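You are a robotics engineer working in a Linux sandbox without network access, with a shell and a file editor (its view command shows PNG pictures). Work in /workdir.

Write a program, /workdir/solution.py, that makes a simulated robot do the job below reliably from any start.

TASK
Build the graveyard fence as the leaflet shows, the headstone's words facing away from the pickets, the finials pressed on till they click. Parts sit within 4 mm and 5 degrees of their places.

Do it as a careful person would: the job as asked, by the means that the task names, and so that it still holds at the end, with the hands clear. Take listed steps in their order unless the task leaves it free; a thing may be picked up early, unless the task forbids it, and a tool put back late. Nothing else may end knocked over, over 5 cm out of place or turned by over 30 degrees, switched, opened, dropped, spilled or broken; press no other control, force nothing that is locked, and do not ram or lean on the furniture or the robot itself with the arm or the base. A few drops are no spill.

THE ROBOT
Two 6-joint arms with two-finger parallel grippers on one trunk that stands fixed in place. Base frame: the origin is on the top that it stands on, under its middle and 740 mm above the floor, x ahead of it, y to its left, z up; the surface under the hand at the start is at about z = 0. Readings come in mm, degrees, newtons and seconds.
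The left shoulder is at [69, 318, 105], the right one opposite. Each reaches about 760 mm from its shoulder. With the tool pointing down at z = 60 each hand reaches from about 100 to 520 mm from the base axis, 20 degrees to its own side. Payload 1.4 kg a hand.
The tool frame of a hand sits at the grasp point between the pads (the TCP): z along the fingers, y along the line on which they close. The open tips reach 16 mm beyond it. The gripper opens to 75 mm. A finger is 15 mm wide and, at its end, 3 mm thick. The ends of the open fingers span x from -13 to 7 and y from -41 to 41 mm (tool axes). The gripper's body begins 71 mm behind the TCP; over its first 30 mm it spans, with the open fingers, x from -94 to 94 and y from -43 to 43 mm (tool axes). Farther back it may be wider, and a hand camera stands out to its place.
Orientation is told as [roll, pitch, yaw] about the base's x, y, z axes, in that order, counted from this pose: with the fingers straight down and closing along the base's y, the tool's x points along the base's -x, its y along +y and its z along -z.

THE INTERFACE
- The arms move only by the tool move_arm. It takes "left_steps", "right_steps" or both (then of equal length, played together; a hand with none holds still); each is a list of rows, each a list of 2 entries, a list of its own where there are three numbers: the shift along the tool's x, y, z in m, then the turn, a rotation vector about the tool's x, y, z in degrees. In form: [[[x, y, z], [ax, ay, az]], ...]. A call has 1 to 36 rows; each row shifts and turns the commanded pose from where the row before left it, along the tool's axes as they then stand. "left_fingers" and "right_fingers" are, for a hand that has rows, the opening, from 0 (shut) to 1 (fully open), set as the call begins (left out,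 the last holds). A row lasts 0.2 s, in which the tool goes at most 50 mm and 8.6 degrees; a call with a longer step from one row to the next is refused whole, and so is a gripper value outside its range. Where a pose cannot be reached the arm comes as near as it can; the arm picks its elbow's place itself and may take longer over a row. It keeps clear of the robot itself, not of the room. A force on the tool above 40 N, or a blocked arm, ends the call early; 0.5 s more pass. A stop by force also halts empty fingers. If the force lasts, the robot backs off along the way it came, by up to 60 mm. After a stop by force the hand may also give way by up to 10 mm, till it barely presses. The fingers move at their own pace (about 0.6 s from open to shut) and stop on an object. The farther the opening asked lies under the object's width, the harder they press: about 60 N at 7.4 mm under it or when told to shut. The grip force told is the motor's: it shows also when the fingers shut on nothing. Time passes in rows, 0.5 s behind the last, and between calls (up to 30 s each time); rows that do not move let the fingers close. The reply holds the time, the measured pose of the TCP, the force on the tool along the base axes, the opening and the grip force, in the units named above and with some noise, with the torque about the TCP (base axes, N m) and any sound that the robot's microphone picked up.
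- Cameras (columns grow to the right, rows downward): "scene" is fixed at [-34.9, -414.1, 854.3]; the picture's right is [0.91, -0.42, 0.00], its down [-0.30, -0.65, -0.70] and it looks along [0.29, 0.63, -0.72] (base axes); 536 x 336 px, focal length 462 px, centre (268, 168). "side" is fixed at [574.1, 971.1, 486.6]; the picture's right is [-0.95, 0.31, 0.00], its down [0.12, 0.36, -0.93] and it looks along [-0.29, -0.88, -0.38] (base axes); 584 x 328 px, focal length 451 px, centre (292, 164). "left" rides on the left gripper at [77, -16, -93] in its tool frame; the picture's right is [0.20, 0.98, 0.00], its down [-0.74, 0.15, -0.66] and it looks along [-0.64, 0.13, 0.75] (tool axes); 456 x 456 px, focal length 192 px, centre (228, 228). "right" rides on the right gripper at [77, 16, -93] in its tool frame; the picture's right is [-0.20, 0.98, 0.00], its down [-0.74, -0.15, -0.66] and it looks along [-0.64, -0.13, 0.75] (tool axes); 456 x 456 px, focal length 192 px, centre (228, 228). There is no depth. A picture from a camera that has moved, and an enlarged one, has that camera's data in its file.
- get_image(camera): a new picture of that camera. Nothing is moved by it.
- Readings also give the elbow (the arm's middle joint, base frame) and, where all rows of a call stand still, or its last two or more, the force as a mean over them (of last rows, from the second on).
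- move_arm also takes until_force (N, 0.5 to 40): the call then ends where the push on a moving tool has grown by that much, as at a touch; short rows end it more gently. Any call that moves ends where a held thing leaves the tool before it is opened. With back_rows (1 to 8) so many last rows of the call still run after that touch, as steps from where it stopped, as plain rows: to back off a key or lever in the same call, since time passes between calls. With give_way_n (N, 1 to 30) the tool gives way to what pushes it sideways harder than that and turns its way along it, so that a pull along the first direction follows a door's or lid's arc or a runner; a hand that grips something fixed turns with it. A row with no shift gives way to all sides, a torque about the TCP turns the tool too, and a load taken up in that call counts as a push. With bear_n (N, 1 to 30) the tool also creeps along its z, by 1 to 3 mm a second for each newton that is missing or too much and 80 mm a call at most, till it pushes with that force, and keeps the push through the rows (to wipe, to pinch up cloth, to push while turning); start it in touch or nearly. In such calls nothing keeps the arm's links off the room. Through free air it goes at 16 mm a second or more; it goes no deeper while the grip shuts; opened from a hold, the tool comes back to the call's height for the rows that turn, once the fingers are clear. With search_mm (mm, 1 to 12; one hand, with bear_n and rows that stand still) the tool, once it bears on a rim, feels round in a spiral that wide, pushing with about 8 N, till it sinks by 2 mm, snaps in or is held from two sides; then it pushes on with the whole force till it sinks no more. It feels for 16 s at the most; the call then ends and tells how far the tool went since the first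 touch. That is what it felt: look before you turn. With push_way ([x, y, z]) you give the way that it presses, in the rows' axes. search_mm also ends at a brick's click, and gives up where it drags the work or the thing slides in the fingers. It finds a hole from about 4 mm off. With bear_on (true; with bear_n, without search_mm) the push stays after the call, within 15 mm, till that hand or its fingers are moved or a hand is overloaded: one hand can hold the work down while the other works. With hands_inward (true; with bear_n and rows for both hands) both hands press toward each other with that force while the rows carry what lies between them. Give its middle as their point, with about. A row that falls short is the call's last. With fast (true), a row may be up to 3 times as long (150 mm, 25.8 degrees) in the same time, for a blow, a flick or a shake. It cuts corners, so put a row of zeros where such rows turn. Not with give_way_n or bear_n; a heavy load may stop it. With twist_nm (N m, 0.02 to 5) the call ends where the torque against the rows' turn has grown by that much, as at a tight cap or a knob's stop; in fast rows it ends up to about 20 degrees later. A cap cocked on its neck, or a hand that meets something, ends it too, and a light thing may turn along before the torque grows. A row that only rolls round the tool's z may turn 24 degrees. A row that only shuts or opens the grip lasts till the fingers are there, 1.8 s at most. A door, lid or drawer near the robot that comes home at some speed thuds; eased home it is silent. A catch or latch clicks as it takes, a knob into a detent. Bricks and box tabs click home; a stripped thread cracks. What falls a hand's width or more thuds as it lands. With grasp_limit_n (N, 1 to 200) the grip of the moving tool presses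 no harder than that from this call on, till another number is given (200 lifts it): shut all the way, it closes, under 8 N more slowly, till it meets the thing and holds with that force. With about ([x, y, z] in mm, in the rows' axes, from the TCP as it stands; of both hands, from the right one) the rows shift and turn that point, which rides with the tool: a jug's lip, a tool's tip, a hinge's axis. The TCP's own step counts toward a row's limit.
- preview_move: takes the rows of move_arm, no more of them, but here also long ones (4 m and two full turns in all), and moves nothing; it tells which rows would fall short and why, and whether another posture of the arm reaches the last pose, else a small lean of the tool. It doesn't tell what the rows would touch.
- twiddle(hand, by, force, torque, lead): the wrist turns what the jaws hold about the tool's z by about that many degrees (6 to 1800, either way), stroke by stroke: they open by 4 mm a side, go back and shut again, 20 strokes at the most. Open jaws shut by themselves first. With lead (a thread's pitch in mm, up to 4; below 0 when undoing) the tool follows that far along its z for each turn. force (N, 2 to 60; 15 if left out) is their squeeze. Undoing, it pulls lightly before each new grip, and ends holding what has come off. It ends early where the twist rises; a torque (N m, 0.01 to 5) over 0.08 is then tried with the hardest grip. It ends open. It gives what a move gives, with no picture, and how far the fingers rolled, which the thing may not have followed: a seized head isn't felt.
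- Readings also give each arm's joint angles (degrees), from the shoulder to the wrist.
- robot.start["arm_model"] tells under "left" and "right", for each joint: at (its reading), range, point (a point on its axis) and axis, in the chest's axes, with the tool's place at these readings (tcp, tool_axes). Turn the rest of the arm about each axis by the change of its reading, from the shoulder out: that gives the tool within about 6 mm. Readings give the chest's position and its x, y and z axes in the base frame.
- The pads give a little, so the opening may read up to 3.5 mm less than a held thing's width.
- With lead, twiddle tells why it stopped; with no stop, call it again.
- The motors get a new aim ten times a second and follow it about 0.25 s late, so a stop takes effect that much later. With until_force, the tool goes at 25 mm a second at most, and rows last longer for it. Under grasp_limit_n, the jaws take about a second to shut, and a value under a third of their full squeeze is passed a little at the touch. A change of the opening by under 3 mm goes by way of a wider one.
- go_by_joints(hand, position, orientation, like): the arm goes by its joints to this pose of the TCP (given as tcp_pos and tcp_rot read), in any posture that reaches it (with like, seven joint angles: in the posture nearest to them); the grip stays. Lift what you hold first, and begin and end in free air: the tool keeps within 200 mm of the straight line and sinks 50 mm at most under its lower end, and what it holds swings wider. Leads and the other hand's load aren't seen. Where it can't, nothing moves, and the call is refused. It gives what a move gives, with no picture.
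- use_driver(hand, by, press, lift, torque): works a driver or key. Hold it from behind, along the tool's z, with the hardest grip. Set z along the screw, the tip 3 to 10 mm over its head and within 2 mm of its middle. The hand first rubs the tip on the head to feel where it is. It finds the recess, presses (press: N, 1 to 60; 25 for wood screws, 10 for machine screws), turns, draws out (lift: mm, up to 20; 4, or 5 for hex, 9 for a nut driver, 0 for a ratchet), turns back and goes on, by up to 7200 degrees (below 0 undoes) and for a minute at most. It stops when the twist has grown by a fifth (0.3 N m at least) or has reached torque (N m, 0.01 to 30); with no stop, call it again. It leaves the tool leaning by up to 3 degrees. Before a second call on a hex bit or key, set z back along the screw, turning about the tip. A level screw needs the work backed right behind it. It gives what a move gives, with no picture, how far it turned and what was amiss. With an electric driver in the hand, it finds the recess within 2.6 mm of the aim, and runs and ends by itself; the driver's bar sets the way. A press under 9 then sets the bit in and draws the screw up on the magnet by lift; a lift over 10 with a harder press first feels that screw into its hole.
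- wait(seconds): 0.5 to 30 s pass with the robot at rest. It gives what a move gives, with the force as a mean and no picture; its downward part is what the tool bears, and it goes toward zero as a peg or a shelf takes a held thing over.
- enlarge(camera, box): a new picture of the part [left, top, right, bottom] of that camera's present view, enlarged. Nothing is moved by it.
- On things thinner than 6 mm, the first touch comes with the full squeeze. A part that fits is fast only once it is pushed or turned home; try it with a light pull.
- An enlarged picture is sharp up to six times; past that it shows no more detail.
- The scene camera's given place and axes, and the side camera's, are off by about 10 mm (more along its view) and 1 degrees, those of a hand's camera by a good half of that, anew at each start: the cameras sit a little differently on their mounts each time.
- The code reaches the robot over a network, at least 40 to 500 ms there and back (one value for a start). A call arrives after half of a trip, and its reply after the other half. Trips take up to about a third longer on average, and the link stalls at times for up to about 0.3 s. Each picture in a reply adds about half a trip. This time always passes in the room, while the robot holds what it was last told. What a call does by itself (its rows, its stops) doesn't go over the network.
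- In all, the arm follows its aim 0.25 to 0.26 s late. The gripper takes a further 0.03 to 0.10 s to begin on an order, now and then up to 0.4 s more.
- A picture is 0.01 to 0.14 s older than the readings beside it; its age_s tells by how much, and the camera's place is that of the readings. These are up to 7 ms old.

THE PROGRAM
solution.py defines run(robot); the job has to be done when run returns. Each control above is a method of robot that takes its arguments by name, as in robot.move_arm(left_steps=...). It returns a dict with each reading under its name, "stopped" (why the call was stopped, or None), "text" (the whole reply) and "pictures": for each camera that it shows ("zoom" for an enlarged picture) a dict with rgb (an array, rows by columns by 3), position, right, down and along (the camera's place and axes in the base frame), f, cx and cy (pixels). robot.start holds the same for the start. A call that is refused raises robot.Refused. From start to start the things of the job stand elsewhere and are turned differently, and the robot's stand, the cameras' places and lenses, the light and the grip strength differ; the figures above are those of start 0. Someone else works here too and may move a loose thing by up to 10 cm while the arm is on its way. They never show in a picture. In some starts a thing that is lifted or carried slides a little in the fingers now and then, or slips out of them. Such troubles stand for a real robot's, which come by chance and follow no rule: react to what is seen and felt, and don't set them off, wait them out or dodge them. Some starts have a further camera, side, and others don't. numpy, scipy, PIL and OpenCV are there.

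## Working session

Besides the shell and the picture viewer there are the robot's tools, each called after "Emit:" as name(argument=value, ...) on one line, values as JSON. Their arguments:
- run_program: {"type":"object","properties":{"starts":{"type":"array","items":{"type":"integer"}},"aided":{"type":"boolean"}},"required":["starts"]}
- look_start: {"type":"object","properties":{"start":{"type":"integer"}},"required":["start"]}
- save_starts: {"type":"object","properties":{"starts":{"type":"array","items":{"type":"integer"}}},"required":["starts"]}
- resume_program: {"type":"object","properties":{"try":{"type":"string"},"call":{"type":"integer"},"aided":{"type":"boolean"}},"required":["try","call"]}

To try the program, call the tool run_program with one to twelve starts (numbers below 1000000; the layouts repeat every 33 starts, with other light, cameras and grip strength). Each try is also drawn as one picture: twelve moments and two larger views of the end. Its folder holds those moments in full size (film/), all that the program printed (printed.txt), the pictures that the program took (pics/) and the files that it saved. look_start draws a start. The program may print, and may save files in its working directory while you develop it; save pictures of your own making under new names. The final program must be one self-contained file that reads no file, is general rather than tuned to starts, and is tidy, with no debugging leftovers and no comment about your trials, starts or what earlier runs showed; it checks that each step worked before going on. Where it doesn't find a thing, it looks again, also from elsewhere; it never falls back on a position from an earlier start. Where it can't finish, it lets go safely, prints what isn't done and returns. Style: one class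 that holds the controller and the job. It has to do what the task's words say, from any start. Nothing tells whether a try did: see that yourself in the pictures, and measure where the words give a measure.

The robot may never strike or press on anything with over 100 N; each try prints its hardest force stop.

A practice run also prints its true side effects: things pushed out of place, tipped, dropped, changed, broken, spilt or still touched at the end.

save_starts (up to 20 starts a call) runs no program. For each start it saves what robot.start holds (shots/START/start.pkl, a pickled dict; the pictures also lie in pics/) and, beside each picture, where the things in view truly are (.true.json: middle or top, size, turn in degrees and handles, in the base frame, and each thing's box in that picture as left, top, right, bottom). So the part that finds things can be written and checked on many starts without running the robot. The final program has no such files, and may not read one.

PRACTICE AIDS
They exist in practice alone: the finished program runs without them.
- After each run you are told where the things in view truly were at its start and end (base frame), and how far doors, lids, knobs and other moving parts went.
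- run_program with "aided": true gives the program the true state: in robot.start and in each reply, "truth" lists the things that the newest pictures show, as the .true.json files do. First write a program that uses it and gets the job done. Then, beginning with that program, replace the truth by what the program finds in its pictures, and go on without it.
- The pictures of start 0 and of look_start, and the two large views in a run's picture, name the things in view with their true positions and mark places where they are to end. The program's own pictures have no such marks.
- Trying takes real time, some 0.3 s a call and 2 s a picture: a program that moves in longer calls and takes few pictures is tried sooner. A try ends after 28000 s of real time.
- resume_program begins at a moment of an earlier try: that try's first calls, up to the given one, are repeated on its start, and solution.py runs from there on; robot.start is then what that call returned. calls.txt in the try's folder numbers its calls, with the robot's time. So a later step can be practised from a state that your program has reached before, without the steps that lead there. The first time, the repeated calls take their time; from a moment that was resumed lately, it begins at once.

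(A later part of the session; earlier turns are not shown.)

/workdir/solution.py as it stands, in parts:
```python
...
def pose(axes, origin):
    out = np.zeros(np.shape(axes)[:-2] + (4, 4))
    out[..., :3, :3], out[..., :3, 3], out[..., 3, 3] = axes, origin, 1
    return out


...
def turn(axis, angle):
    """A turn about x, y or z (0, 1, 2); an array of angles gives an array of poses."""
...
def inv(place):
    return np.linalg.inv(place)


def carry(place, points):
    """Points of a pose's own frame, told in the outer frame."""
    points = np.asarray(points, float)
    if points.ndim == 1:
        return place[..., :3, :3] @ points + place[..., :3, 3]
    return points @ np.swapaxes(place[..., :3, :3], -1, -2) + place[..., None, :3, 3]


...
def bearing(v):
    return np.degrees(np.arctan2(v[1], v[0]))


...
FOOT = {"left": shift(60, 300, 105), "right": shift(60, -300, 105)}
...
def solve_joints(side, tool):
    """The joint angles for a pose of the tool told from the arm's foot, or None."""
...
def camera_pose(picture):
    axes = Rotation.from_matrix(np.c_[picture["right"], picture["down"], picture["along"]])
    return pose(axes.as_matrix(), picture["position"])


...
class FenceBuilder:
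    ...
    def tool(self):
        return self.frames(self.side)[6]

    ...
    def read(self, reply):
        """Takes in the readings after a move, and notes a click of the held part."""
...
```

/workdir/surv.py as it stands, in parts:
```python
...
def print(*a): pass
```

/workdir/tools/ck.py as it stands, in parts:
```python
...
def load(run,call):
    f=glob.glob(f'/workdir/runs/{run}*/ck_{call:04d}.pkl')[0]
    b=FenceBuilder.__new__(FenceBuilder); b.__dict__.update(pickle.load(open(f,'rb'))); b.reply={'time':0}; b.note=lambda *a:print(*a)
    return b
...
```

```bash
cd /workdir; tail -12 runs/038_start623/calls.txt; cat runs/038_start623/printed.txt | head -20; cat src/b_state.py | sed -n 95,330p
```

```text
338 615.0 s move_arm
339 615.6 s get_image
340 616.4 s enlarge
341 617.0 s enlarge
342 618.9 s preview_move
343 622.6 s move_arm
344 623.2 s get_image
345 624.0 s get_image
346 624.9 s preview_move
347 633.0 s move_arm
348 635.0 s move_arm
349 635.5 s get_image
Traceback (most recent call last):
  File "solution.py", line 2009, in run
    FenceBuilder(robot).build()
    ~~~~~~~~~~~~~~~~~~~~~~~~~^^
  File "solution.py", line 2001, in build
    self.work()
    ~~~~~~~~~^^
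  File "solution.py", line 1994, in work
    if not any(self.assemble(stage) for _ in range(3)):
           ~~~^^^^^^^^^^^^^^^^^^^^^^^^^^^^^^^^^^^^^^^^
  File "solution.py", line 1994, in <genexpr>
    if not any(self.assemble(stage) for _ in range(3)):
               ~~~~~~~~~~~~~^^^^^^^
  File "solution.py", line 1980, in assemble
    self.insist(self.review)
    ~~~~~~~~~~~^^^^^^^^^^^^^
IN_SOCKET = (2, 2, 0.3, 2, 2, 1)  # a picket just found standing, perhaps with a lean
FALLEN = (4, 4, 1.5, 3, 3, 5)  # a part just found lying
NUDGED = (1, 1, 0.2, 0.5, 0.5, 1)  # a thing that may have been touched
IN_HAND = (0.6, 0.05, 0.6, 0.1, 0.5, 0.1)  # a held part, from one look to the next
SLIPPED = (4, 0.3, 4, 1, 6, 1)  # a held part that is not seen where it was


def firmness(marks):
    """The share of the fixtures' outlines that was found in a picture, and their length in it."""
    share, count = np.array([marks.get(name, (0, 0)) for name in FIXTURES]).T
    return share @ count / max(count.sum(), 1), count.sum()


class FenceBuilder:
    """The controller and the job."""

    def __init__(self, robot):
        self.robot, self.reply = robot, robot.start
        self.random = np.random.default_rng(0)
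        self.last_seen, self.seats, self.clicked, self.misses = {}, {}, set(), Counter()
        self.held, self.grip, self.words_known = None, None, False
        self.lens = {name: develop(p, name) for name, p in robot.start["pictures"].items()}
        self.fixed = [name for name in self.lens if name not in HAND]
        self.joints, self.command, self.trim, self.told_mount, self.width = {}, {}, {}, {}, {}
        for side in HAND:
            tool = read_tool(robot.start, side)
            self.joints[side] = self.command[side] = solve_joints(side, inv(FOOT[side]) @ tool)
            self.trim[side], self.width[side] = np.zeros(6), robot.start[side + "_width"]
            self.told_mount[side] = inv(tool) @ camera_pose(self.lens[side])
        self.begin_estimate()
        self.parking = {}
        for self.side in ("right", "left"):
            self.parking[self.side] = self.choose_parking()

    # ------------------------------------------------------------ the estimate

    def begin_estimate(self):
        """Forgets all that was seen, and takes the cameras and the arms to be as they are told."""
        self.state, self.index, self.doubt = {}, {}, np.zeros((0, 0))
        self.things, self.calibrated = {}, set()
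        for camera in self.fixed:
            self.declare(camera, camera_pose(self.lens[camera]), CAMERA_DOUBT)
        for side in HAND:
            self.declare((side, "mount"), self.told_mount[side], (4, 4, 9, 0.4, 0.4, 0.4))
            for key, doubt in dict(ARM_DOUBTS, play=PLAY, wander=WANDER).items():
                value = {"foot": FOOT[side], "sag": SAG}.get(key, np.zeros(6))
                self.declare((side, key), value, doubt)

    def mistrust(self, camera):
        """Adds doubt about where a camera is."""
        blocks = {(camera, key): np.multiply(doubt, 0.6) for key, doubt in ARM_DOUBTS.items()}
        for name, doubt in (blocks if camera in HAND else {camera: CAMERA_DOUBT}).items():
            self.doubt[self.index[name], self.index[name]] += np.diag(np.square(doubt))

    def declare(self, name, value, doubt):
        """Starts one block of the filter anew. It is a pose or a vector of six."""
        if name not in self.index:
            self.index[name] = slice(len(self.doubt), len(self.doubt) + 6)
            self.doubt = np.pad(self.doubt, (0, 6))
        at = self.index[name]
        self.state[name] = value
        self.doubt[at] = self.doubt[:, at] = 0
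        self.doubt[at, at] = np.diag((np.zeros(6) + doubt) ** 2)

    def loosen(self, name, doubt):
        """Adds doubt about a thing's pose, told along the axes of the table or of the hand."""
        axes, at = np.kron(np.eye(2), self.state[name][:3, :3]), self.index[name]
        if name == self.held:  # it turns about the pads, not about its own foot
            axes[3:, :3] = np.radians(np.cross(np.eye(3), self.state[name][:3, 3])) @ axes[:3, :3]
        self.doubt[at, at] += axes.T @ np.diag(np.square(doubt)) @ axes

    def put(self, name, place, doubt):
        """Enters a thing at this pose: in the room or, if it is held, in the hand."""
        self.things[name] = name.split()[0]
        self.declare(name, place, 0)
        self.loosen(name, doubt)

    def fade(self, name, keep, doubt):
        """Lets an error that goes with the posture be partly forgotten."""
        at, keep = self.index[name], np.zeros(6) + keep
        self.state[name] = self.state[name] * keep
        self.doubt[at] *= keep[:, None]
        self.doubt[:, at] *= keep
        self.doubt[at, at] += np.diag((1 - keep ** 2) * doubt ** 2)

    def joint_error(self, side, joints):
        """True angles less read ones, and how that depends on the filter's blocks."""
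        frames = chain(side, joints)
        axes, points = joint_lines(side, frames)
        lever = np.cross(axes, points - carry(frames[5], [45, 0, 0]))[..., 2] / 1000
        terms = {"zero": 1, "play": 1, "sag": np.moveaxis(lever, 0, -1), "gain": joints - POSTURE}
        return sum(self.state[side, key] * term for key, term in terms.items()), terms

    def frames(self, side, joints=None):
        """Where the links and the tool truly are at these readings (or at the present ones)."""
        joints = self.joints[side] if joints is None else joints
        frames = self.state[side, "foot"] @ chain(side, joints + self.joint_error(side, joints)[0])
        frames[6] = frames[6] @ twist(self.state[side, "wander"])
        return frames

    def joints_for(self, tool, margin=2.5):
        """The readings at which the tool truly has this pose; None if it is out of reach."""
        side = self.side
        true = solve_joints(side, inv(self.state[side, "foot"]) @ tool
                            @ twist(-self.state[side, "wander"]))
        if true is None:
            return None
        joints = true - self.joint_error(side, true - self.state[side, "zero"])[0]
        return joints if min((joints - LOWEST).min(), (HIGHEST - joints).min()) > margin else None

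    def tool(self):
        return self.frames(self.side)[6]

    def place(self, name):
        return self.tool() @ self.state[name] if name == self.held else self.state[name]

    def middle(self, name):
        return carry(self.place(name), SHAPES[name.split()[0]]["middle"])

    def skin(self, name):
        return carry(self.place(name), SHAPES[self.things[name]]["skin"])

    def eye(self, camera):
        if camera in HAND:
            return self.frames(camera)[6] @ self.state[camera, "mount"]
        return self.state[camera]

    def arm_bodies(self, side, joints=None, width=None):
        """An arm's limbs at these readings and this opening: name -> (shape, pose)."""
        frames = self.frames(side, joints)
        half = (self.width[side] if width is None else width) / 2
        hand = {"palm": shift(), "camera": turn(2, 12 * HAND[side]),
                "finger+": shift(y=half), "finger-": shift(y=-half)}
        places = dict(zip(LIMBS, frames), **{kind: frames[6] @ at for kind, at in hand.items()})
        return {(side, kind): (kind, place) for kind, place in places.items()}

    def bodies(self):
        """All that is known to be in the room: name -> (shape, pose)."""
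        out = {name: (kind, self.place(name)) for name, kind in self.things.items()}
        out["mast"] = "mast", shift(*(self.state["left", "foot"] - FOOT["left"])[:2, 3])
        return {**out, **self.arm_bodies("left"), **self.arm_bodies("right")}

    def sway(self, name):
        """How a camera or a body moves in the room (shift at the origin, turn) with the state."""
        out = np.zeros((6, len(self.doubt)))

        def rides_on(block, place):
            axes, spin = place[:3, :3], np.radians(place[:3, :3])
            out[:, self.index[block]] = np.block([[axes, np.cross(place[:3, 3], spin.T).T],
                                                  [0 * axes, spin]])

        side = self.side if name == self.held else name[0] if isinstance(name, tuple) else name
        if side in HAND:
            frames = self.frames(side)
            axes, points = joint_lines(side, frames)
            screws = np.radians(np.c_[np.cross(points, axes), axes].T)
            for key, term in self.joint_error(side, self.joints[side])[1].items():
                out[:, self.index[side, key]] = screws * term
            rides_on((side, "foot"), self.state[side, "foot"])
            rides_on((side, "wander"), frames[6])
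        if name in HAND:
            rides_on((name, "mount"), self.eye(name))
        elif name in self.state:
            rides_on(name, self.place(name))
        return out

    # ------------------------------------------------------------ seeing

    def snap(self, camera, around=None, border=8):
        """A new picture, enlarged round the given points if there are any."""
        lens, frame = self.lens[camera], None
        if around is not None:
            pixels = project(lens, carry(inv(self.eye(camera)), around))
            low = np.clip(pixels.min(0) - border, 0, lens["size"])
            high = np.clip(pixels.max(0) + border, 0, lens["size"])
            half = lens["size"] / 2 * max(((high - low) / lens["size"]).max(), 1 / 5.5)
            centre = np.clip((low + high) / 2, half, lens["size"] - half)
            if half[0] < 0.42 * lens["size"][0]:
                frame = [round(v) for v in np.r_[centre - half, centre + half]]
        if frame:
            picture = self.robot.enlarge(camera=camera, box=frame)["pictures"]["zoom"]
        else:
            picture = self.robot.get_image(camera=camera)["pictures"][camera]
        if camera in HAND:
            tool = camera_pose(picture) @ inv(self.told_mount[camera])
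            self.joints[camera] = solve_joints(camera, inv(FOOT[camera]) @ tool)
        return dict(develop(picture, camera), eye=self.eye(camera))

    def in_sight(self, picture, points, bodies, owners=None, eye=None):
        """Which points show in a picture. A body hides its own points without a margin."""
        camera = picture["camera"]
        eye = self.eye(camera) if eye is None else eye
        seen = in_frame(picture, carry(inv(eye), points))
        for number, (name, (kind, place)) in enumerate(bodies.items()):
            if name != (camera, "camera") and seen.any():
                grow = 0.8 if name in self.things or name[0] == camera else 3.0
                if owners is not None:
                    grow = np.where(owners[seen] == number, -0.3, grow)
                seen[seen] = ~hidden(points[seen], eye[:3, 3], kind, place, grow)
        return seen

    def outlines(self, picture, names):
        """The edge samples of these bodies that should show in a picture, a few pixels apart."""
        bodies, eye, edges = self.bodies(), self.eye(picture["camera"]), {}
        for name in names:
            kind, place = bodies[name]
            rows = facing(kind, carry(inv(place), eye[:3, 3]))
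            cells = project(picture, carry(inv(eye) @ place, rows[:, POINT])) // 2.5
            edges[name] = rows[np.unique(cells @ [1, 4099], return_index=True)[1]]
        numbers = [list(bodies).index(name) for name in names]
        owners = np.repeat(numbers, [len(edges[name]) for name in names])
        points = np.concatenate([carry(bodies[n][1], edges[n][:, POINT]) for n in names])
        seen = self.in_sight(picture, points, bodies, owners)
        black = np.array([kind in BLACK for kind, _ in bodies.values()])[owners]
        beyond = points + 600 * unit(points - eye[:3, 3])
        for number, (kind, place) in enumerate(bodies.values()):
            backdrop = kind if kind in BLACK else kind + " holes"
            asked = seen & black & (owners != number)
            if backdrop in SHAPES and asked.any():  # black on black shows no edge
                seen[asked] = ~hidden(beyond[asked], eye[:3, 3], backdrop, place, 2.0)
        edges = {name: edges[name][seen[owners == k]] for name, k in zip(names, numbers)}
        return {name: rows for name, rows in edges.items() if len(rows) >= 10}

    def fit(self, pictures, names, seed=None):
        """Corrects the state by the outlines of these bodies. Tells for each what share of its
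        samples lies on an edge, and how many there are. seed maps a body to a first guess of
        where the pictures show it."""
        prior, size = dict(self.state), len(self.doubt)
        step, first_eyes = np.zeros(size), [self.eye(picture["camera"]) for picture in pictures]
        for round_, limit in enumerate(((0, 0) if seed else ()) + (9, 6, 4, 3, 2.5)):
            if round_ in (0, 2, 4):
                shown = [self.outlines(picture, names) for picture in pictures]
                sways = {n: self.sway(n) for n in set(names) | {p["camera"] for p in pictures}}
            bodies, tally = self.bodies(), {}
            weight, pull = np.zeros((size, size)), np.zeros(size)
            for picture, edges, first_eye in zip(pictures, shown, first_eyes):
```

```bash
cd /workdir && cat src/d_move.py; cat src/z_debug.py; cat tools/resume.sh
```

```text
    # ------------------------------------------------------------ moving

    def read(self, reply):
        """Takes in the readings after a move, and notes a click of the held part."""
        side, self.reply = self.side, reply
        joints = solve_joints(side, inv(FOOT[side]) @ read_tool(reply, side))
        moved = np.abs(joints - self.joints[side])
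        self.fade((side, "play"), np.exp(-moved / 2), PLAY)
        self.fade((side, "wander"), np.exp(-np.linalg.norm(moved) / 30), WANDER)
        self.joints[side], self.width[side] = joints, reply[side + "_width"]
        if any(sound in str(reply.get("heard")) for sound in ("snap", "click")):
            self.clicked.add(self.held)
        self.heard(reply)  #D

    def rows(self, path):
        """The steps that take the commanded pose through these joint angles."""
        steps = tool_steps(self.side, np.vstack([self.command[self.side], path]))
        return {self.side + "_steps": [[(s[:3] / 1000).tolist(), s[3:].tolist()] for s in steps]}

    def play(self, path, opening=None):
        """Commands these joint angles one after another."""
        side = self.side
        path = np.clip(path, LOWEST, HIGHEST)
        path = divide(side, np.vstack([self.command[side], path]), 45, 8)
        fingers = {} if opening is None else {side + "_fingers": opening / 75}
        for first in range(0, len(path), 36):
            part = path[first:first + 36]
            self.read(self.robot.move_arm(**self.rows(part), **fingers))
            self.command[side] = part[-1]
            if self.reply["stopped"] or "out of reach" in self.reply["text"]:
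                self.command[side] = self.joints[side]
                raise RuntimeError(self.reply["stopped"] or "a pose was out of reach")

    def glide(self, waypoints, pace=30, opening=None):
        """Moves through these readings, with the command ahead by what friction takes."""
        side, path = self.side, []
        for start, end in zip([self.joints[side]] + list(waypoints), waypoints):
            lead = FRICTION * np.clip(end - start, -1, 1) + self.trim[side]
            path += [*(divide(side, [start, end], pace, 7) + lead), end + lead]
        self.play(path, opening)

    def shake(self, joints, count=16, start=None):
        """Ends at these readings with a fading shake, so that friction leaves no error. Close to
        the robot's own body the shake is smaller."""
        swing = np.outer(np.linspace(1.5, 0.5, count) * (-1.0) ** (np.arange(count) // 2), SHAKE)
        behind = np.outer(np.linspace(1, -1, count).clip(0), 0 if start is None else start - joints)
        for size in (1, 0.6, 0):
            path = np.vstack([joints + behind + size * swing, joints]) + self.trim[self.side]
            if self.allowed(path):
                self.play(path)
                return
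        raise RuntimeError("a pose is too near the robot's own body")

    def reach(self, tool, slack=0):
        """Readings for a pose; where it is too high, the tool may lean outward by up to slack."""
        outward = turn(2, bearing(tool[:3, 3] - self.state[self.side, "foot"][:3, 3]))
        for angle in np.arange(0, slack + 1, 2):
            axes = (outward @ turn(1, -angle) @ inv(outward) @ tool)[:3, :3]
            joints = self.joints_for(pose(axes, carry(tool, [0, 0, 8])) @ shift(z=-8))
            if joints is not None:
                return joints
        return None

    def must_reach(self, tool):
        joints = self.reach(tool, 26)
        if joints is None:
            raise RuntimeError("a pose is out of reach")
        return joints

    def miss(self, joints, points):
        """How far the farthest of these points of the tool is from where the readings put it."""
        wanted = carry(self.frames(self.side, joints)[6], points)
        return np.linalg.norm((wanted - carry(self.tool(), points)) * [1, 1, 0.6], axis=-1).max()

    def settle(self, joints, points, within):
        """Shakes the arm into these readings, and learns what it lacks to get there."""
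        side = self.side
        for _ in range(3):
            if self.miss(joints, points) < within:
                break
            self.shake(joints)
            lack = np.clip(joints - self.joints[side], -0.8, 0.8)
            self.trim[side] = np.clip(self.trim[side] + 0.5 * lack, -1.5, 1.5)
            self.note("  settle", round(self.miss(joints, points), 1), (lack * 100).round(), (self.trim[side] * 100).round())  #D

    def slide(self, tool, pace=12):
        """Moves the tool straight to a pose near by."""
        here = self.tool()
        step = untwist(inv(here) @ tool)
        shares = np.linspace(0, 1, int(np.linalg.norm(step[:3]) / 30) + 2)[1:]
        self.glide([self.must_reach(here @ twist(step * share)) for share in shares], pace)

    def raised(self, heading, radius):
        """Readings that hold the hand high, in this direction from the arm's foot."""
        above = FOOT[self.side] @ turn(2, heading) @ shift(radius, 0, 165)
        return self.must_reach(above @ lean(0, 35))

    def choose_parking(self):
        """Readings at which the arm, turned to its own side, is least in the fixed cameras' way."""
        options, cells = [], TABLE[TABLE[:, 0] < 480]
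        for rank, (heading, radius) in enumerate(product(PARKING[self.side], (480, 540))):
            joints = self.raised(heading, radius)
            arm = self.arm_bodies(self.side, joints)
            seen = sum(self.in_sight(self.lens[camera], cells, arm).mean() for camera in self.fixed)
            options.append((seen - rank / 500, joints))
        return best_first(options)[0][1]

    def park(self):
        """Lifts the hand and turns the arm out of the cameras' way."""
        parked = self.parking[self.side]
        if effort(parked - self.joints[self.side]) < 8:
            return True
        if not self.things or not self.travel([parked]):
            self.glide([self.raised(HAND[self.side] * self.joints[self.side][0], 320), parked])
        return True

    # ------------------------------------------------------------ keeping clear

    def floor(self):
        """How high the arm must keep to pass over loose things, also over those yet to be found."""
        if any(name not in self.things for name in PICKETS):
            return 195
        return HEIGHT[self.side] if "stone" in self.things else 110

    def room(self, joints, opening=None, ignore=(), height=None):
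        """For each set of readings, how near the arm and its load come to anything. The table
        counts as TRAVEL_ROOM away at the given height, or else at the arm's travelling height. A
        leaflet that has not been found counts as filling the whole strip in which it may stand."""
        side, own = self.side, self.arm_bodies(self.side, joints, opening)
        moving = [body for name, body in own.items() if name[1] != "shoulder"]
        if self.held and self.held not in ignore:
            moving.append((self.things[self.held], own[side, "palm"][1] @ self.state[self.held]))
        still = [(*body, MARGINS.get(body[0], 0)) for name, body in self.bodies().items()
                 if name not in own and name not in ignore and name != self.held]
        still += [("strip", strip, 0) for name, strip in STRIPS.items()
                  if name not in self.things and "strip" not in ignore]
        believed = own[side, "palm"][1] @ inv(FOOT[side] @ chain(side, joints)[6])
        limbs = [(*own[side, kind], SELF_MARGIN) for kind in ("shoulder", "upper arm")]
        limbs += [("guard", believed @ shift(*foot[:2, 3]), 0) for foot in FOOT.values()]
        out, height = np.full(len(joints), 45.0), height or self.floor()
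        for kind, places in moving:
            body = SHAPES[kind]
            far = np.linalg.norm(body["high"] - body["middle"]) + 45
            middles, skins = carry(places, body["middle"][None]), carry(places, body["skin"])
            if kind != "upper arm":
                out = np.minimum(out, skins[..., 2].min(1) * TRAVEL_ROOM / height)
            for other, place, margin in still + (limbs if kind not in LIMBS else []):
                near = gap(middles, other, place, far) < far
                if near.any():
                    place = place[near] if place.ndim == 3 else place
                    out[near] = np.minimum(out[near],
                                           gap(skins[near], other, place, 45.0 + margin) - margin)
        return out

    def route(self, goal, opening=None):
        """Waypoints from here to these readings that keep clear of everything, or None. Where an
        end is tight, the room asked for grows with the distance from it; each new try asks less."""
        ends = np.array([self.joints[self.side], goal])
        tight, most, growth = self.room(ends, opening) - 1.5, TRAVEL_ROOM, 1.0

        def spare(path):
            needed = (tight.clip(max=most) + growth * effort(path[:, None] - ends)).min(1)
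            return self.room(path, opening) - needed.clip(max=TRAVEL_ROOM)

        def free(start, end):
            return spare(np.linspace(start, end, int(effort(end - start) / 1.5) + 3)).min() >= 0

        if free(*ends):
            return [goal]
        here, there = self.frames(self.side, ends)[6]
        line = here @ twist(np.linspace(0, untwist(inv(here) @ there), 5))
        lifted = (self.reach(shift(*step) @ tool, 24) for tool in line
                  for step in lattice(span(25, 25), span(25, 25), (30, 70, 110)))
        lifted = [joints for joints in lifted if joints is not None]
        for spread, most, growth in ((10, 18, 1.0), (20, 12, 0.5), (35, 8, 0.2), (20, 3, 0.12)):
            shares = self.random.uniform(-0.3, 1.3, (80, 1)).clip(0, 1)
            nodes = ends[0] + shares * (ends[1] - ends[0]) + self.random.normal(0, spread, (80, 6))
            nodes = np.vstack([nodes.clip(LOWEST + 4, HIGHEST - 4), *lifted])
            way = shortest_way(np.r_[ends, nodes[spare(nodes) > 10 * growth]], free)
            if way:
                return way
        return None

    def allowed(self, path):
        """Whether the robot itself would follow these joint angles."""
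        try:
            reply = self.robot.preview_move(**self.rows(np.clip(path, LOWEST, HIGHEST)))
        except self.robot.Refused:
            return False
        if "fall short" in reply["text"]: self.note("  preview", len(path), reply["text"][27:170])  #D
        return "fall short" not in reply["text"]

    def travel(self, column, opening=None):
        """Goes to the first of these readings, if there is a way and the rest are in reach too."""
        waypoints = self.route(column[0], opening)
        self.note("  travel", column[0], waypoints and len(waypoints))  #D
        if waypoints is None:
            return False
        path = np.vstack([self.command[self.side], *waypoints, *column[1:]])
        pace = effort(np.diff(path, axis=0)).sum() / (34 - len(path)) + 1e-6
        if not self.allowed(np.concatenate([np.linspace(a, b, int(effort(b - a) / pace) + 2)[1:]
                                            for a, b in zip(path, path[1:])])):
            return False
        self.glide(waypoints, opening=opening)
        return True

    def approaches(self, name, place, grip, rise, opening):
        """The ways straight down to a part at this place, held by this grip, best first. Each has
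        a score, the part's turn about its own axis, and the readings from top to bottom. Less is
        asked once the part is in the hand."""
        found, scene = [], self.eye("scene")[:3, 3]
        slacks, least = ((2, 6, 12, 22), 0) if self.held else ((0, 2, 10, 18), 2)
        spins = turn(2, np.arange(0, 360, SYMMETRY[self.things[name]]))
        tools, tips = place @ spins @ grip, lattice([0], (-opening / 2, opening / 2), [15.5])
        usable = (tools[:, 2, 2] < 0.1) & (carry(tools, tips)[..., 2].min(1) > 0)
        for spin, tool in zip(spins[usable], tools[usable]):
            column = []
            for share, slack in zip((0, 0.35, 0.7, 1), slacks):
                joints = self.reach(shift(z=share * rise) @ tool, slack)
                if joints is None:
                    break
                column.insert(0, joints)
            else:
                spare = np.minimum(joints - LOWEST, HIGHEST - joints)
                reached = self.frames(self.side, np.array(column))[6]
                leans = np.linalg.norm(untwist(inv(tool) @ reached)[:, 3:], axis=1)
                cost = ((25 - spare).clip(0).sum() / 6 + leans[0] / 3 + leans[1:] @ leans[1:] / 4
                        + abs(joints[4] - 90) / 20 + abs(joints[5]) / 60
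                        - 3 * unit(scene - tool[:3, 3]) @ tool[:3, 2])
                found.append((cost, spin, column))
        if not found:
            return []
        joints = np.concatenate([column for _, _, column in found])
        rooms = self.room(joints, opening, (name, "strip"), 4).reshape(len(found), -1).min(1)
        found = [(min(room, 14) + min(room - 7, 0) - cost, spin, column)
                 for room, (cost, spin, column) in zip(rooms, found) if room > least]
        return best_first(found)



import pickle, time, builtins, os
np.set_printoptions(precision=1, suppress=True, linewidth=220)
_LOG = open("dbg.txt", "w"); _T0 = time.time(); _N = [0, 0]
def _note(self, *a):
    builtins.print(f"[{_N[1]} {self.reply['time']:.0f}s {time.time()-_T0:.0f}r]", *a, file=_LOG, flush=True)
def _draw(self, p, scale=2):
    im = cv2.resize(p["rgb"], None, fx=scale, fy=scale, interpolation=cv2.INTER_CUBIC)
    B = self.bodies(); names = [n for n in B if len(SHAPES[B[n][0]]["edges"])]
    for n, rows in self.outlines(p, names).items():
        for u in trace(p, inv(self.eye(p["camera"])) @ B[n][1], rows)[0]:
            x, y = np.floor((u + .5) * scale - .5).astype(int); im[y:y+2, x:x+2] = (0, 255, 0)
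    return im
def _show(self, pictures, marks):
    os.makedirs("ov", exist_ok=True); ids = []
    for p in pictures:
        _N[0] += 1; ids.append(_N[0])
        cv2.imwrite(f"ov/{_N[0]:03d}.jpg", _draw(self, p)[..., ::-1], [1, 88])
    self.note("  look", ids, [p["camera"] for p in pictures], " ".join(f"{n if isinstance(n,str) else n[1]}:{s:.2f}/{c}".replace(" ", "") for n, (s, c) in marks.items()))
FenceBuilder.note = _note; FenceBuilder.show = _show; FenceBuilder.draw = _draw; FenceBuilder.rated = []
def _heard(self, reply):
    known = ("time", "left", "right", "chest", "text", "pictures", "truth")
    extra = {k: v for k, v in reply.items() if not k.startswith(known) and v}
    if extra: self.note("  !!", extra)
FenceBuilder.heard = _heard
class _Counter:
    def __init__(s, r): s._r = r
    def __getattr__(s, n):
        f = getattr(s._r, n)
        if n in ("start", "Refused"): return f
        def g(**k):
            _N[1] += 1
            return f(**k)
        return g
_init = FenceBuilder.__init__
def _init2(self, robot): _init(self, robot); self.robot = _Counter(robot)
FenceBuilder.__init__ = _init2
def _checkpoint(self, name):
    pickle.dump({k: v if k != "lens" else {c: {a: b for a, b in p.items() if a in ("f", "cx", "cy", "size", "camera")} for c, p in v.items()} for k, v in self.__dict__.items() if k not in ("robot", "reply")}, open(f"ck_{_N[1]:04d}.pkl", "wb"))
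FenceBuilder.checkpoint = _checkpoint
#!/bin/bash
# resume.sh run call [python statement]
f=$(ls /workdir/runs/$1*/ck_$(printf %04d $2).pkl)
cat > /tmp/res.py <<EOT
def run(robot):
    b = FenceBuilder.__new__(FenceBuilder); b.__dict__.update(pickle.load(open("$f", "rb")))
    b.robot, b.reply = _Counter(robot), robot.start; _N[1] = $2
    $3
    b.work(); b.park(); b.note("END", b.undone())
EOT
/workdir/build.sh /tmp/res.py
```

```bash
cd /workdir && ls runs/038_start623/pics | head -8; ls runs/038_start623/pics | tail -6; cat > /tmp/t40.py <<'E'
import sys,json,glob,os
sys.path.insert(0,'/workdir')
import numpy as np
import solution as S
np.set_printoptions(precision=2,suppress=True,linewidth=200)
def cosine(side,tool):
    wrist = S.carry(tool, [-44, 0, -166.3]); heading = S.bearing(wrist)
    local = S.turn(2, -heading) @ tool
    pitch = np.arctan2(-local[2, 2], local[0, 2])
    out, up = np.hypot(*wrist[:2]) - 20 - 74 * np.cos(pitch), wrist[2] + 74 * np.sin(pitch)
    return np.hypot(out,up)-264-np.hypot(245,60)
for d in sys.argv[1:]:
    fs=sorted(glob.glob(d+'/pics/*left*.json'))
    print(d,len(fs)); 
    print(open(fs[-1]).read())
    ax=np.array([[.2,.98,0],[-.74,.15,-.66],[-.64,.13,.75]]).T
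    M=S.pose(S.Rotation.from_matrix(ax).as_matrix(),[77,-16,-93])
    for f in fs[:4]+fs[-5:]:
        p=json.load(open(f)); tool=S.inv(S.FOOT['left'])@S.camera_pose(p)@S.inv(M)
        print(os.path.basename(f),tool[:3,3],round(cosine('left',tool),2),S.solve_joints('left',tool))
E
tools/py /tmp/t40.py runs/038_start623; grep -n "PARKING" src/*.py; grep -n "solve_joints" src/*.py
```

```text
000_left.json
000_left.png
000_right.json
000_right.png
000_scene.json
000_scene.png
000_side.json
000_side.png
389_left.json
389_left.png
390_left.json
390_left.png
395_left.json
395_left.png
runs/038_start623 0
src/b_state.py:80:PARKING = {"left": (135, 110, 85, 60), "right": (-60, -90, -120)}  # headings from the arm's foot
src/d_move.py:101:        for rank, (heading, radius) in enumerate(product(PARKING[self.side], (480, 540))):
src/a_model.py:302:def solve_joints(side, tool):
src/b_state.py:121:            self.joints[side] = self.command[side] = solve_joints(side, inv(FOOT[side]) @ tool)
src/b_state.py:198:        true = solve_joints(side, inv(self.state[side, "foot"]) @ tool
src/b_state.py:280:            self.joints[camera] = solve_joints(camera, inv(FOOT[camera]) @ tool)
src/d_move.py:6:        joints = solve_joints(side, inv(FOOT[side]) @ read_tool(reply, side))
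src/e_job.py:367:            joints = solve_joints(side, inv(FOOT[side]) @ read_tool(reply, side))Traceback (most recent call last):
  File "/tmp/t40.py", line 15, in <module>
    print(open(fs[-1]).read())
               ~~^^^^
IndexError: list index out of range
```

View /workdir/runs/038_start623/film.png

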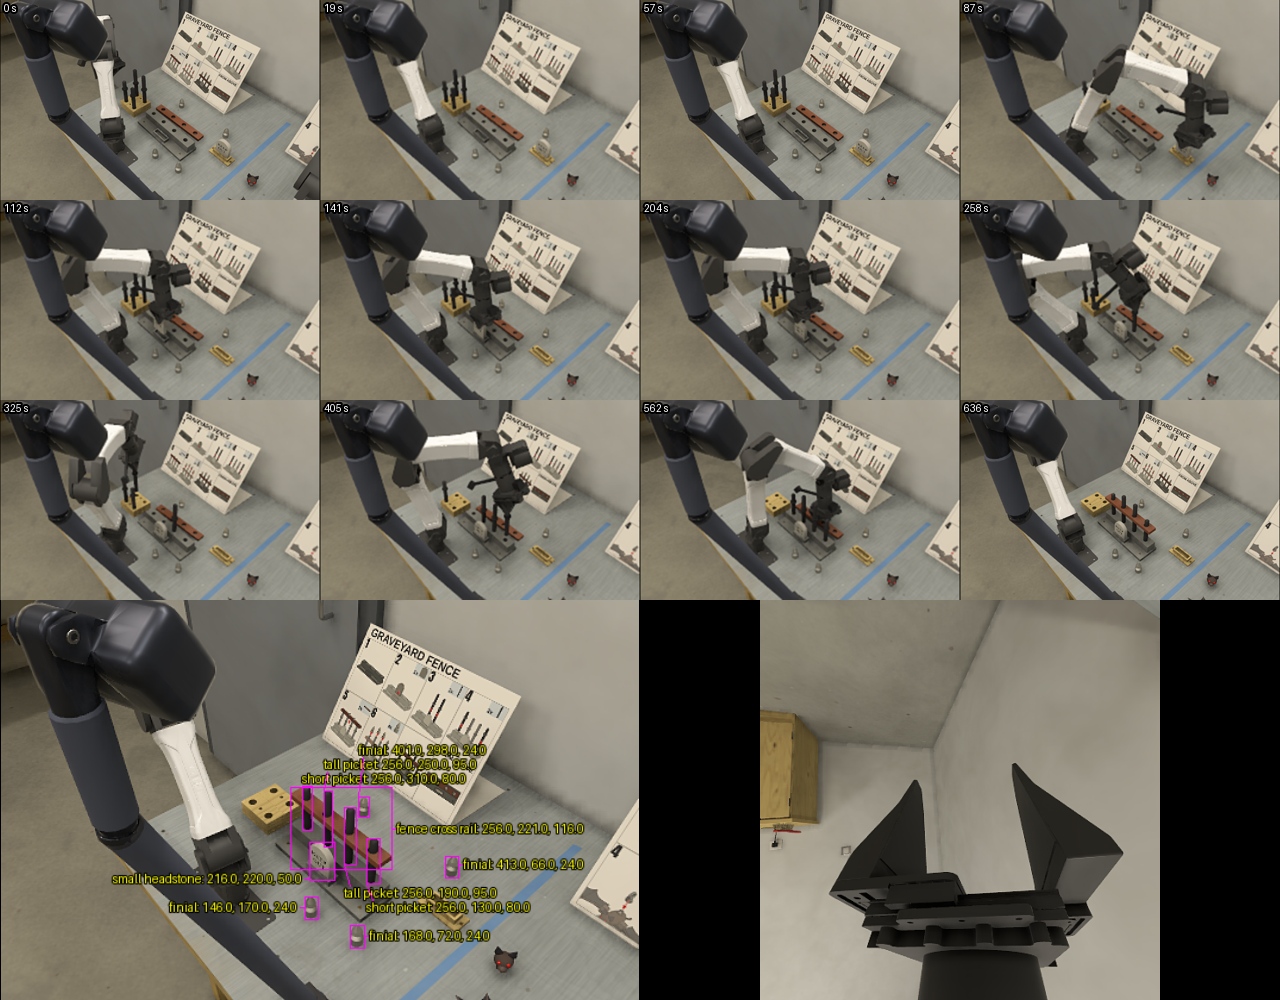

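```bash
cd /workdir && cat tools/py; tools/py /tmp/t40.py /workdir/runs/038_start623 /workdir/runs/038_start625
```

```text
#!/bin/bash
cd /workdir/tools; PYTHONPATH=/workdir/tools:$PYTHONPATH python3 "$@"
/workdir/runs/038_start623 56
{"position": [114.6, 714.1, 292.3], "right": [-0.9849, -0.0379, -0.1687], "down": [-0.1665, -0.053, 0.9846], "along": [-0.0463, 0.9979, 0.0459], "f": 192.0, "cx": 228.0, "cy": 228.0, "age_s": 0.033}
000_left.json [121.6  323.19 -19.73] -101.06 [-62.69  22.61  86.71  72.69  90.58 -61.2 ]
018_left.json [277.93 -83.95  68.17] -113.19 [ 10.57   1.89  91.13  81.82  64.96 -77.13]
022_left.json [208.41  25.58  64.58] -166.66 [-11.92 -17.72 108.55  77.67  96.15  54.93]
026_left.json [162.97 -25.4   57.45] -179.88 [ 12.64 -21.62 112.48  80.92  86.7  -27.75]
371_left.json [192.41 -88.54 101.88] -138.04 [ 27.64 -17.35  99.58  84.61  80.48 -62.1 ]
384_left.json [191.81 -85.03 119.53] -130.63 [ 26.96 -19.36  97.13  85.67  80.53 -62.69]
389_left.json [124.08 -88.96 147.3 ] -147.23 [ 41.62 -38.77 102.54  81.75 102.24  26.76]
390_left.json [124.09 -88.96 147.2 ] -147.32 [ 41.64 -38.78 102.56  81.74 102.28  26.83]
395_left.json [ 48.97 535.71 190.99] -1.33 [-84.91  39.57  21.98  66.24  89.74   0.62]
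/workdir/runs/038_start625 76
{"position": [253.9, 601.4, 296.3], "right": [-0.9265, 0.3498, -0.1387], "down": [-0.067, 0.2094, 0.9756], "along": [0.3703, 0.9131, -0.1705], "f": 192.0, "cx": 228.0, "cy": 228.0, "age_s": 0.031}
000_left.json [127.03 327.56  11.53] -86.75 [-62.41  21.25  81.18  76.95  90.22 -61.  ]
019_left.json [ 220.32 -131.7    57.94] -137.31 [ 30.85  -4.75  99.34  77.65  77.41 -57.39]
023_left.json [189.54 -10.67  69.32] -170.68 [ 14.79 -20.44 109.75  82.61 116.13  62.86]
027_left.json [226.46 -13.57  49.74] -145.39 [  6.45  -5.23 101.95  81.1   82.78 -48.82]
553_left.json [195.35 -44.9   91.18] -159.03 [ 10.7  -22.81 106.22  75.89  82.38 -18.99]
561_left.json [192.07 -44.95 124.19] -129.58 [ 10.88 -20.64  96.78  83.04  82.38 -18.93]
566_left.json [168.61 -39.51 135.53] -142.25 [ 22.16 -30.56 100.94  81.98 104.95  21.93]
567_left.json [168.68 -39.44 135.55] -142.23 [ 22.14 -30.56 100.94  81.98 104.98  22.  ]
570_left.json [238.83 412.32 168.66] -7.05 [-60.09  32.18  32.72  75.44  89.67   0.66]
```

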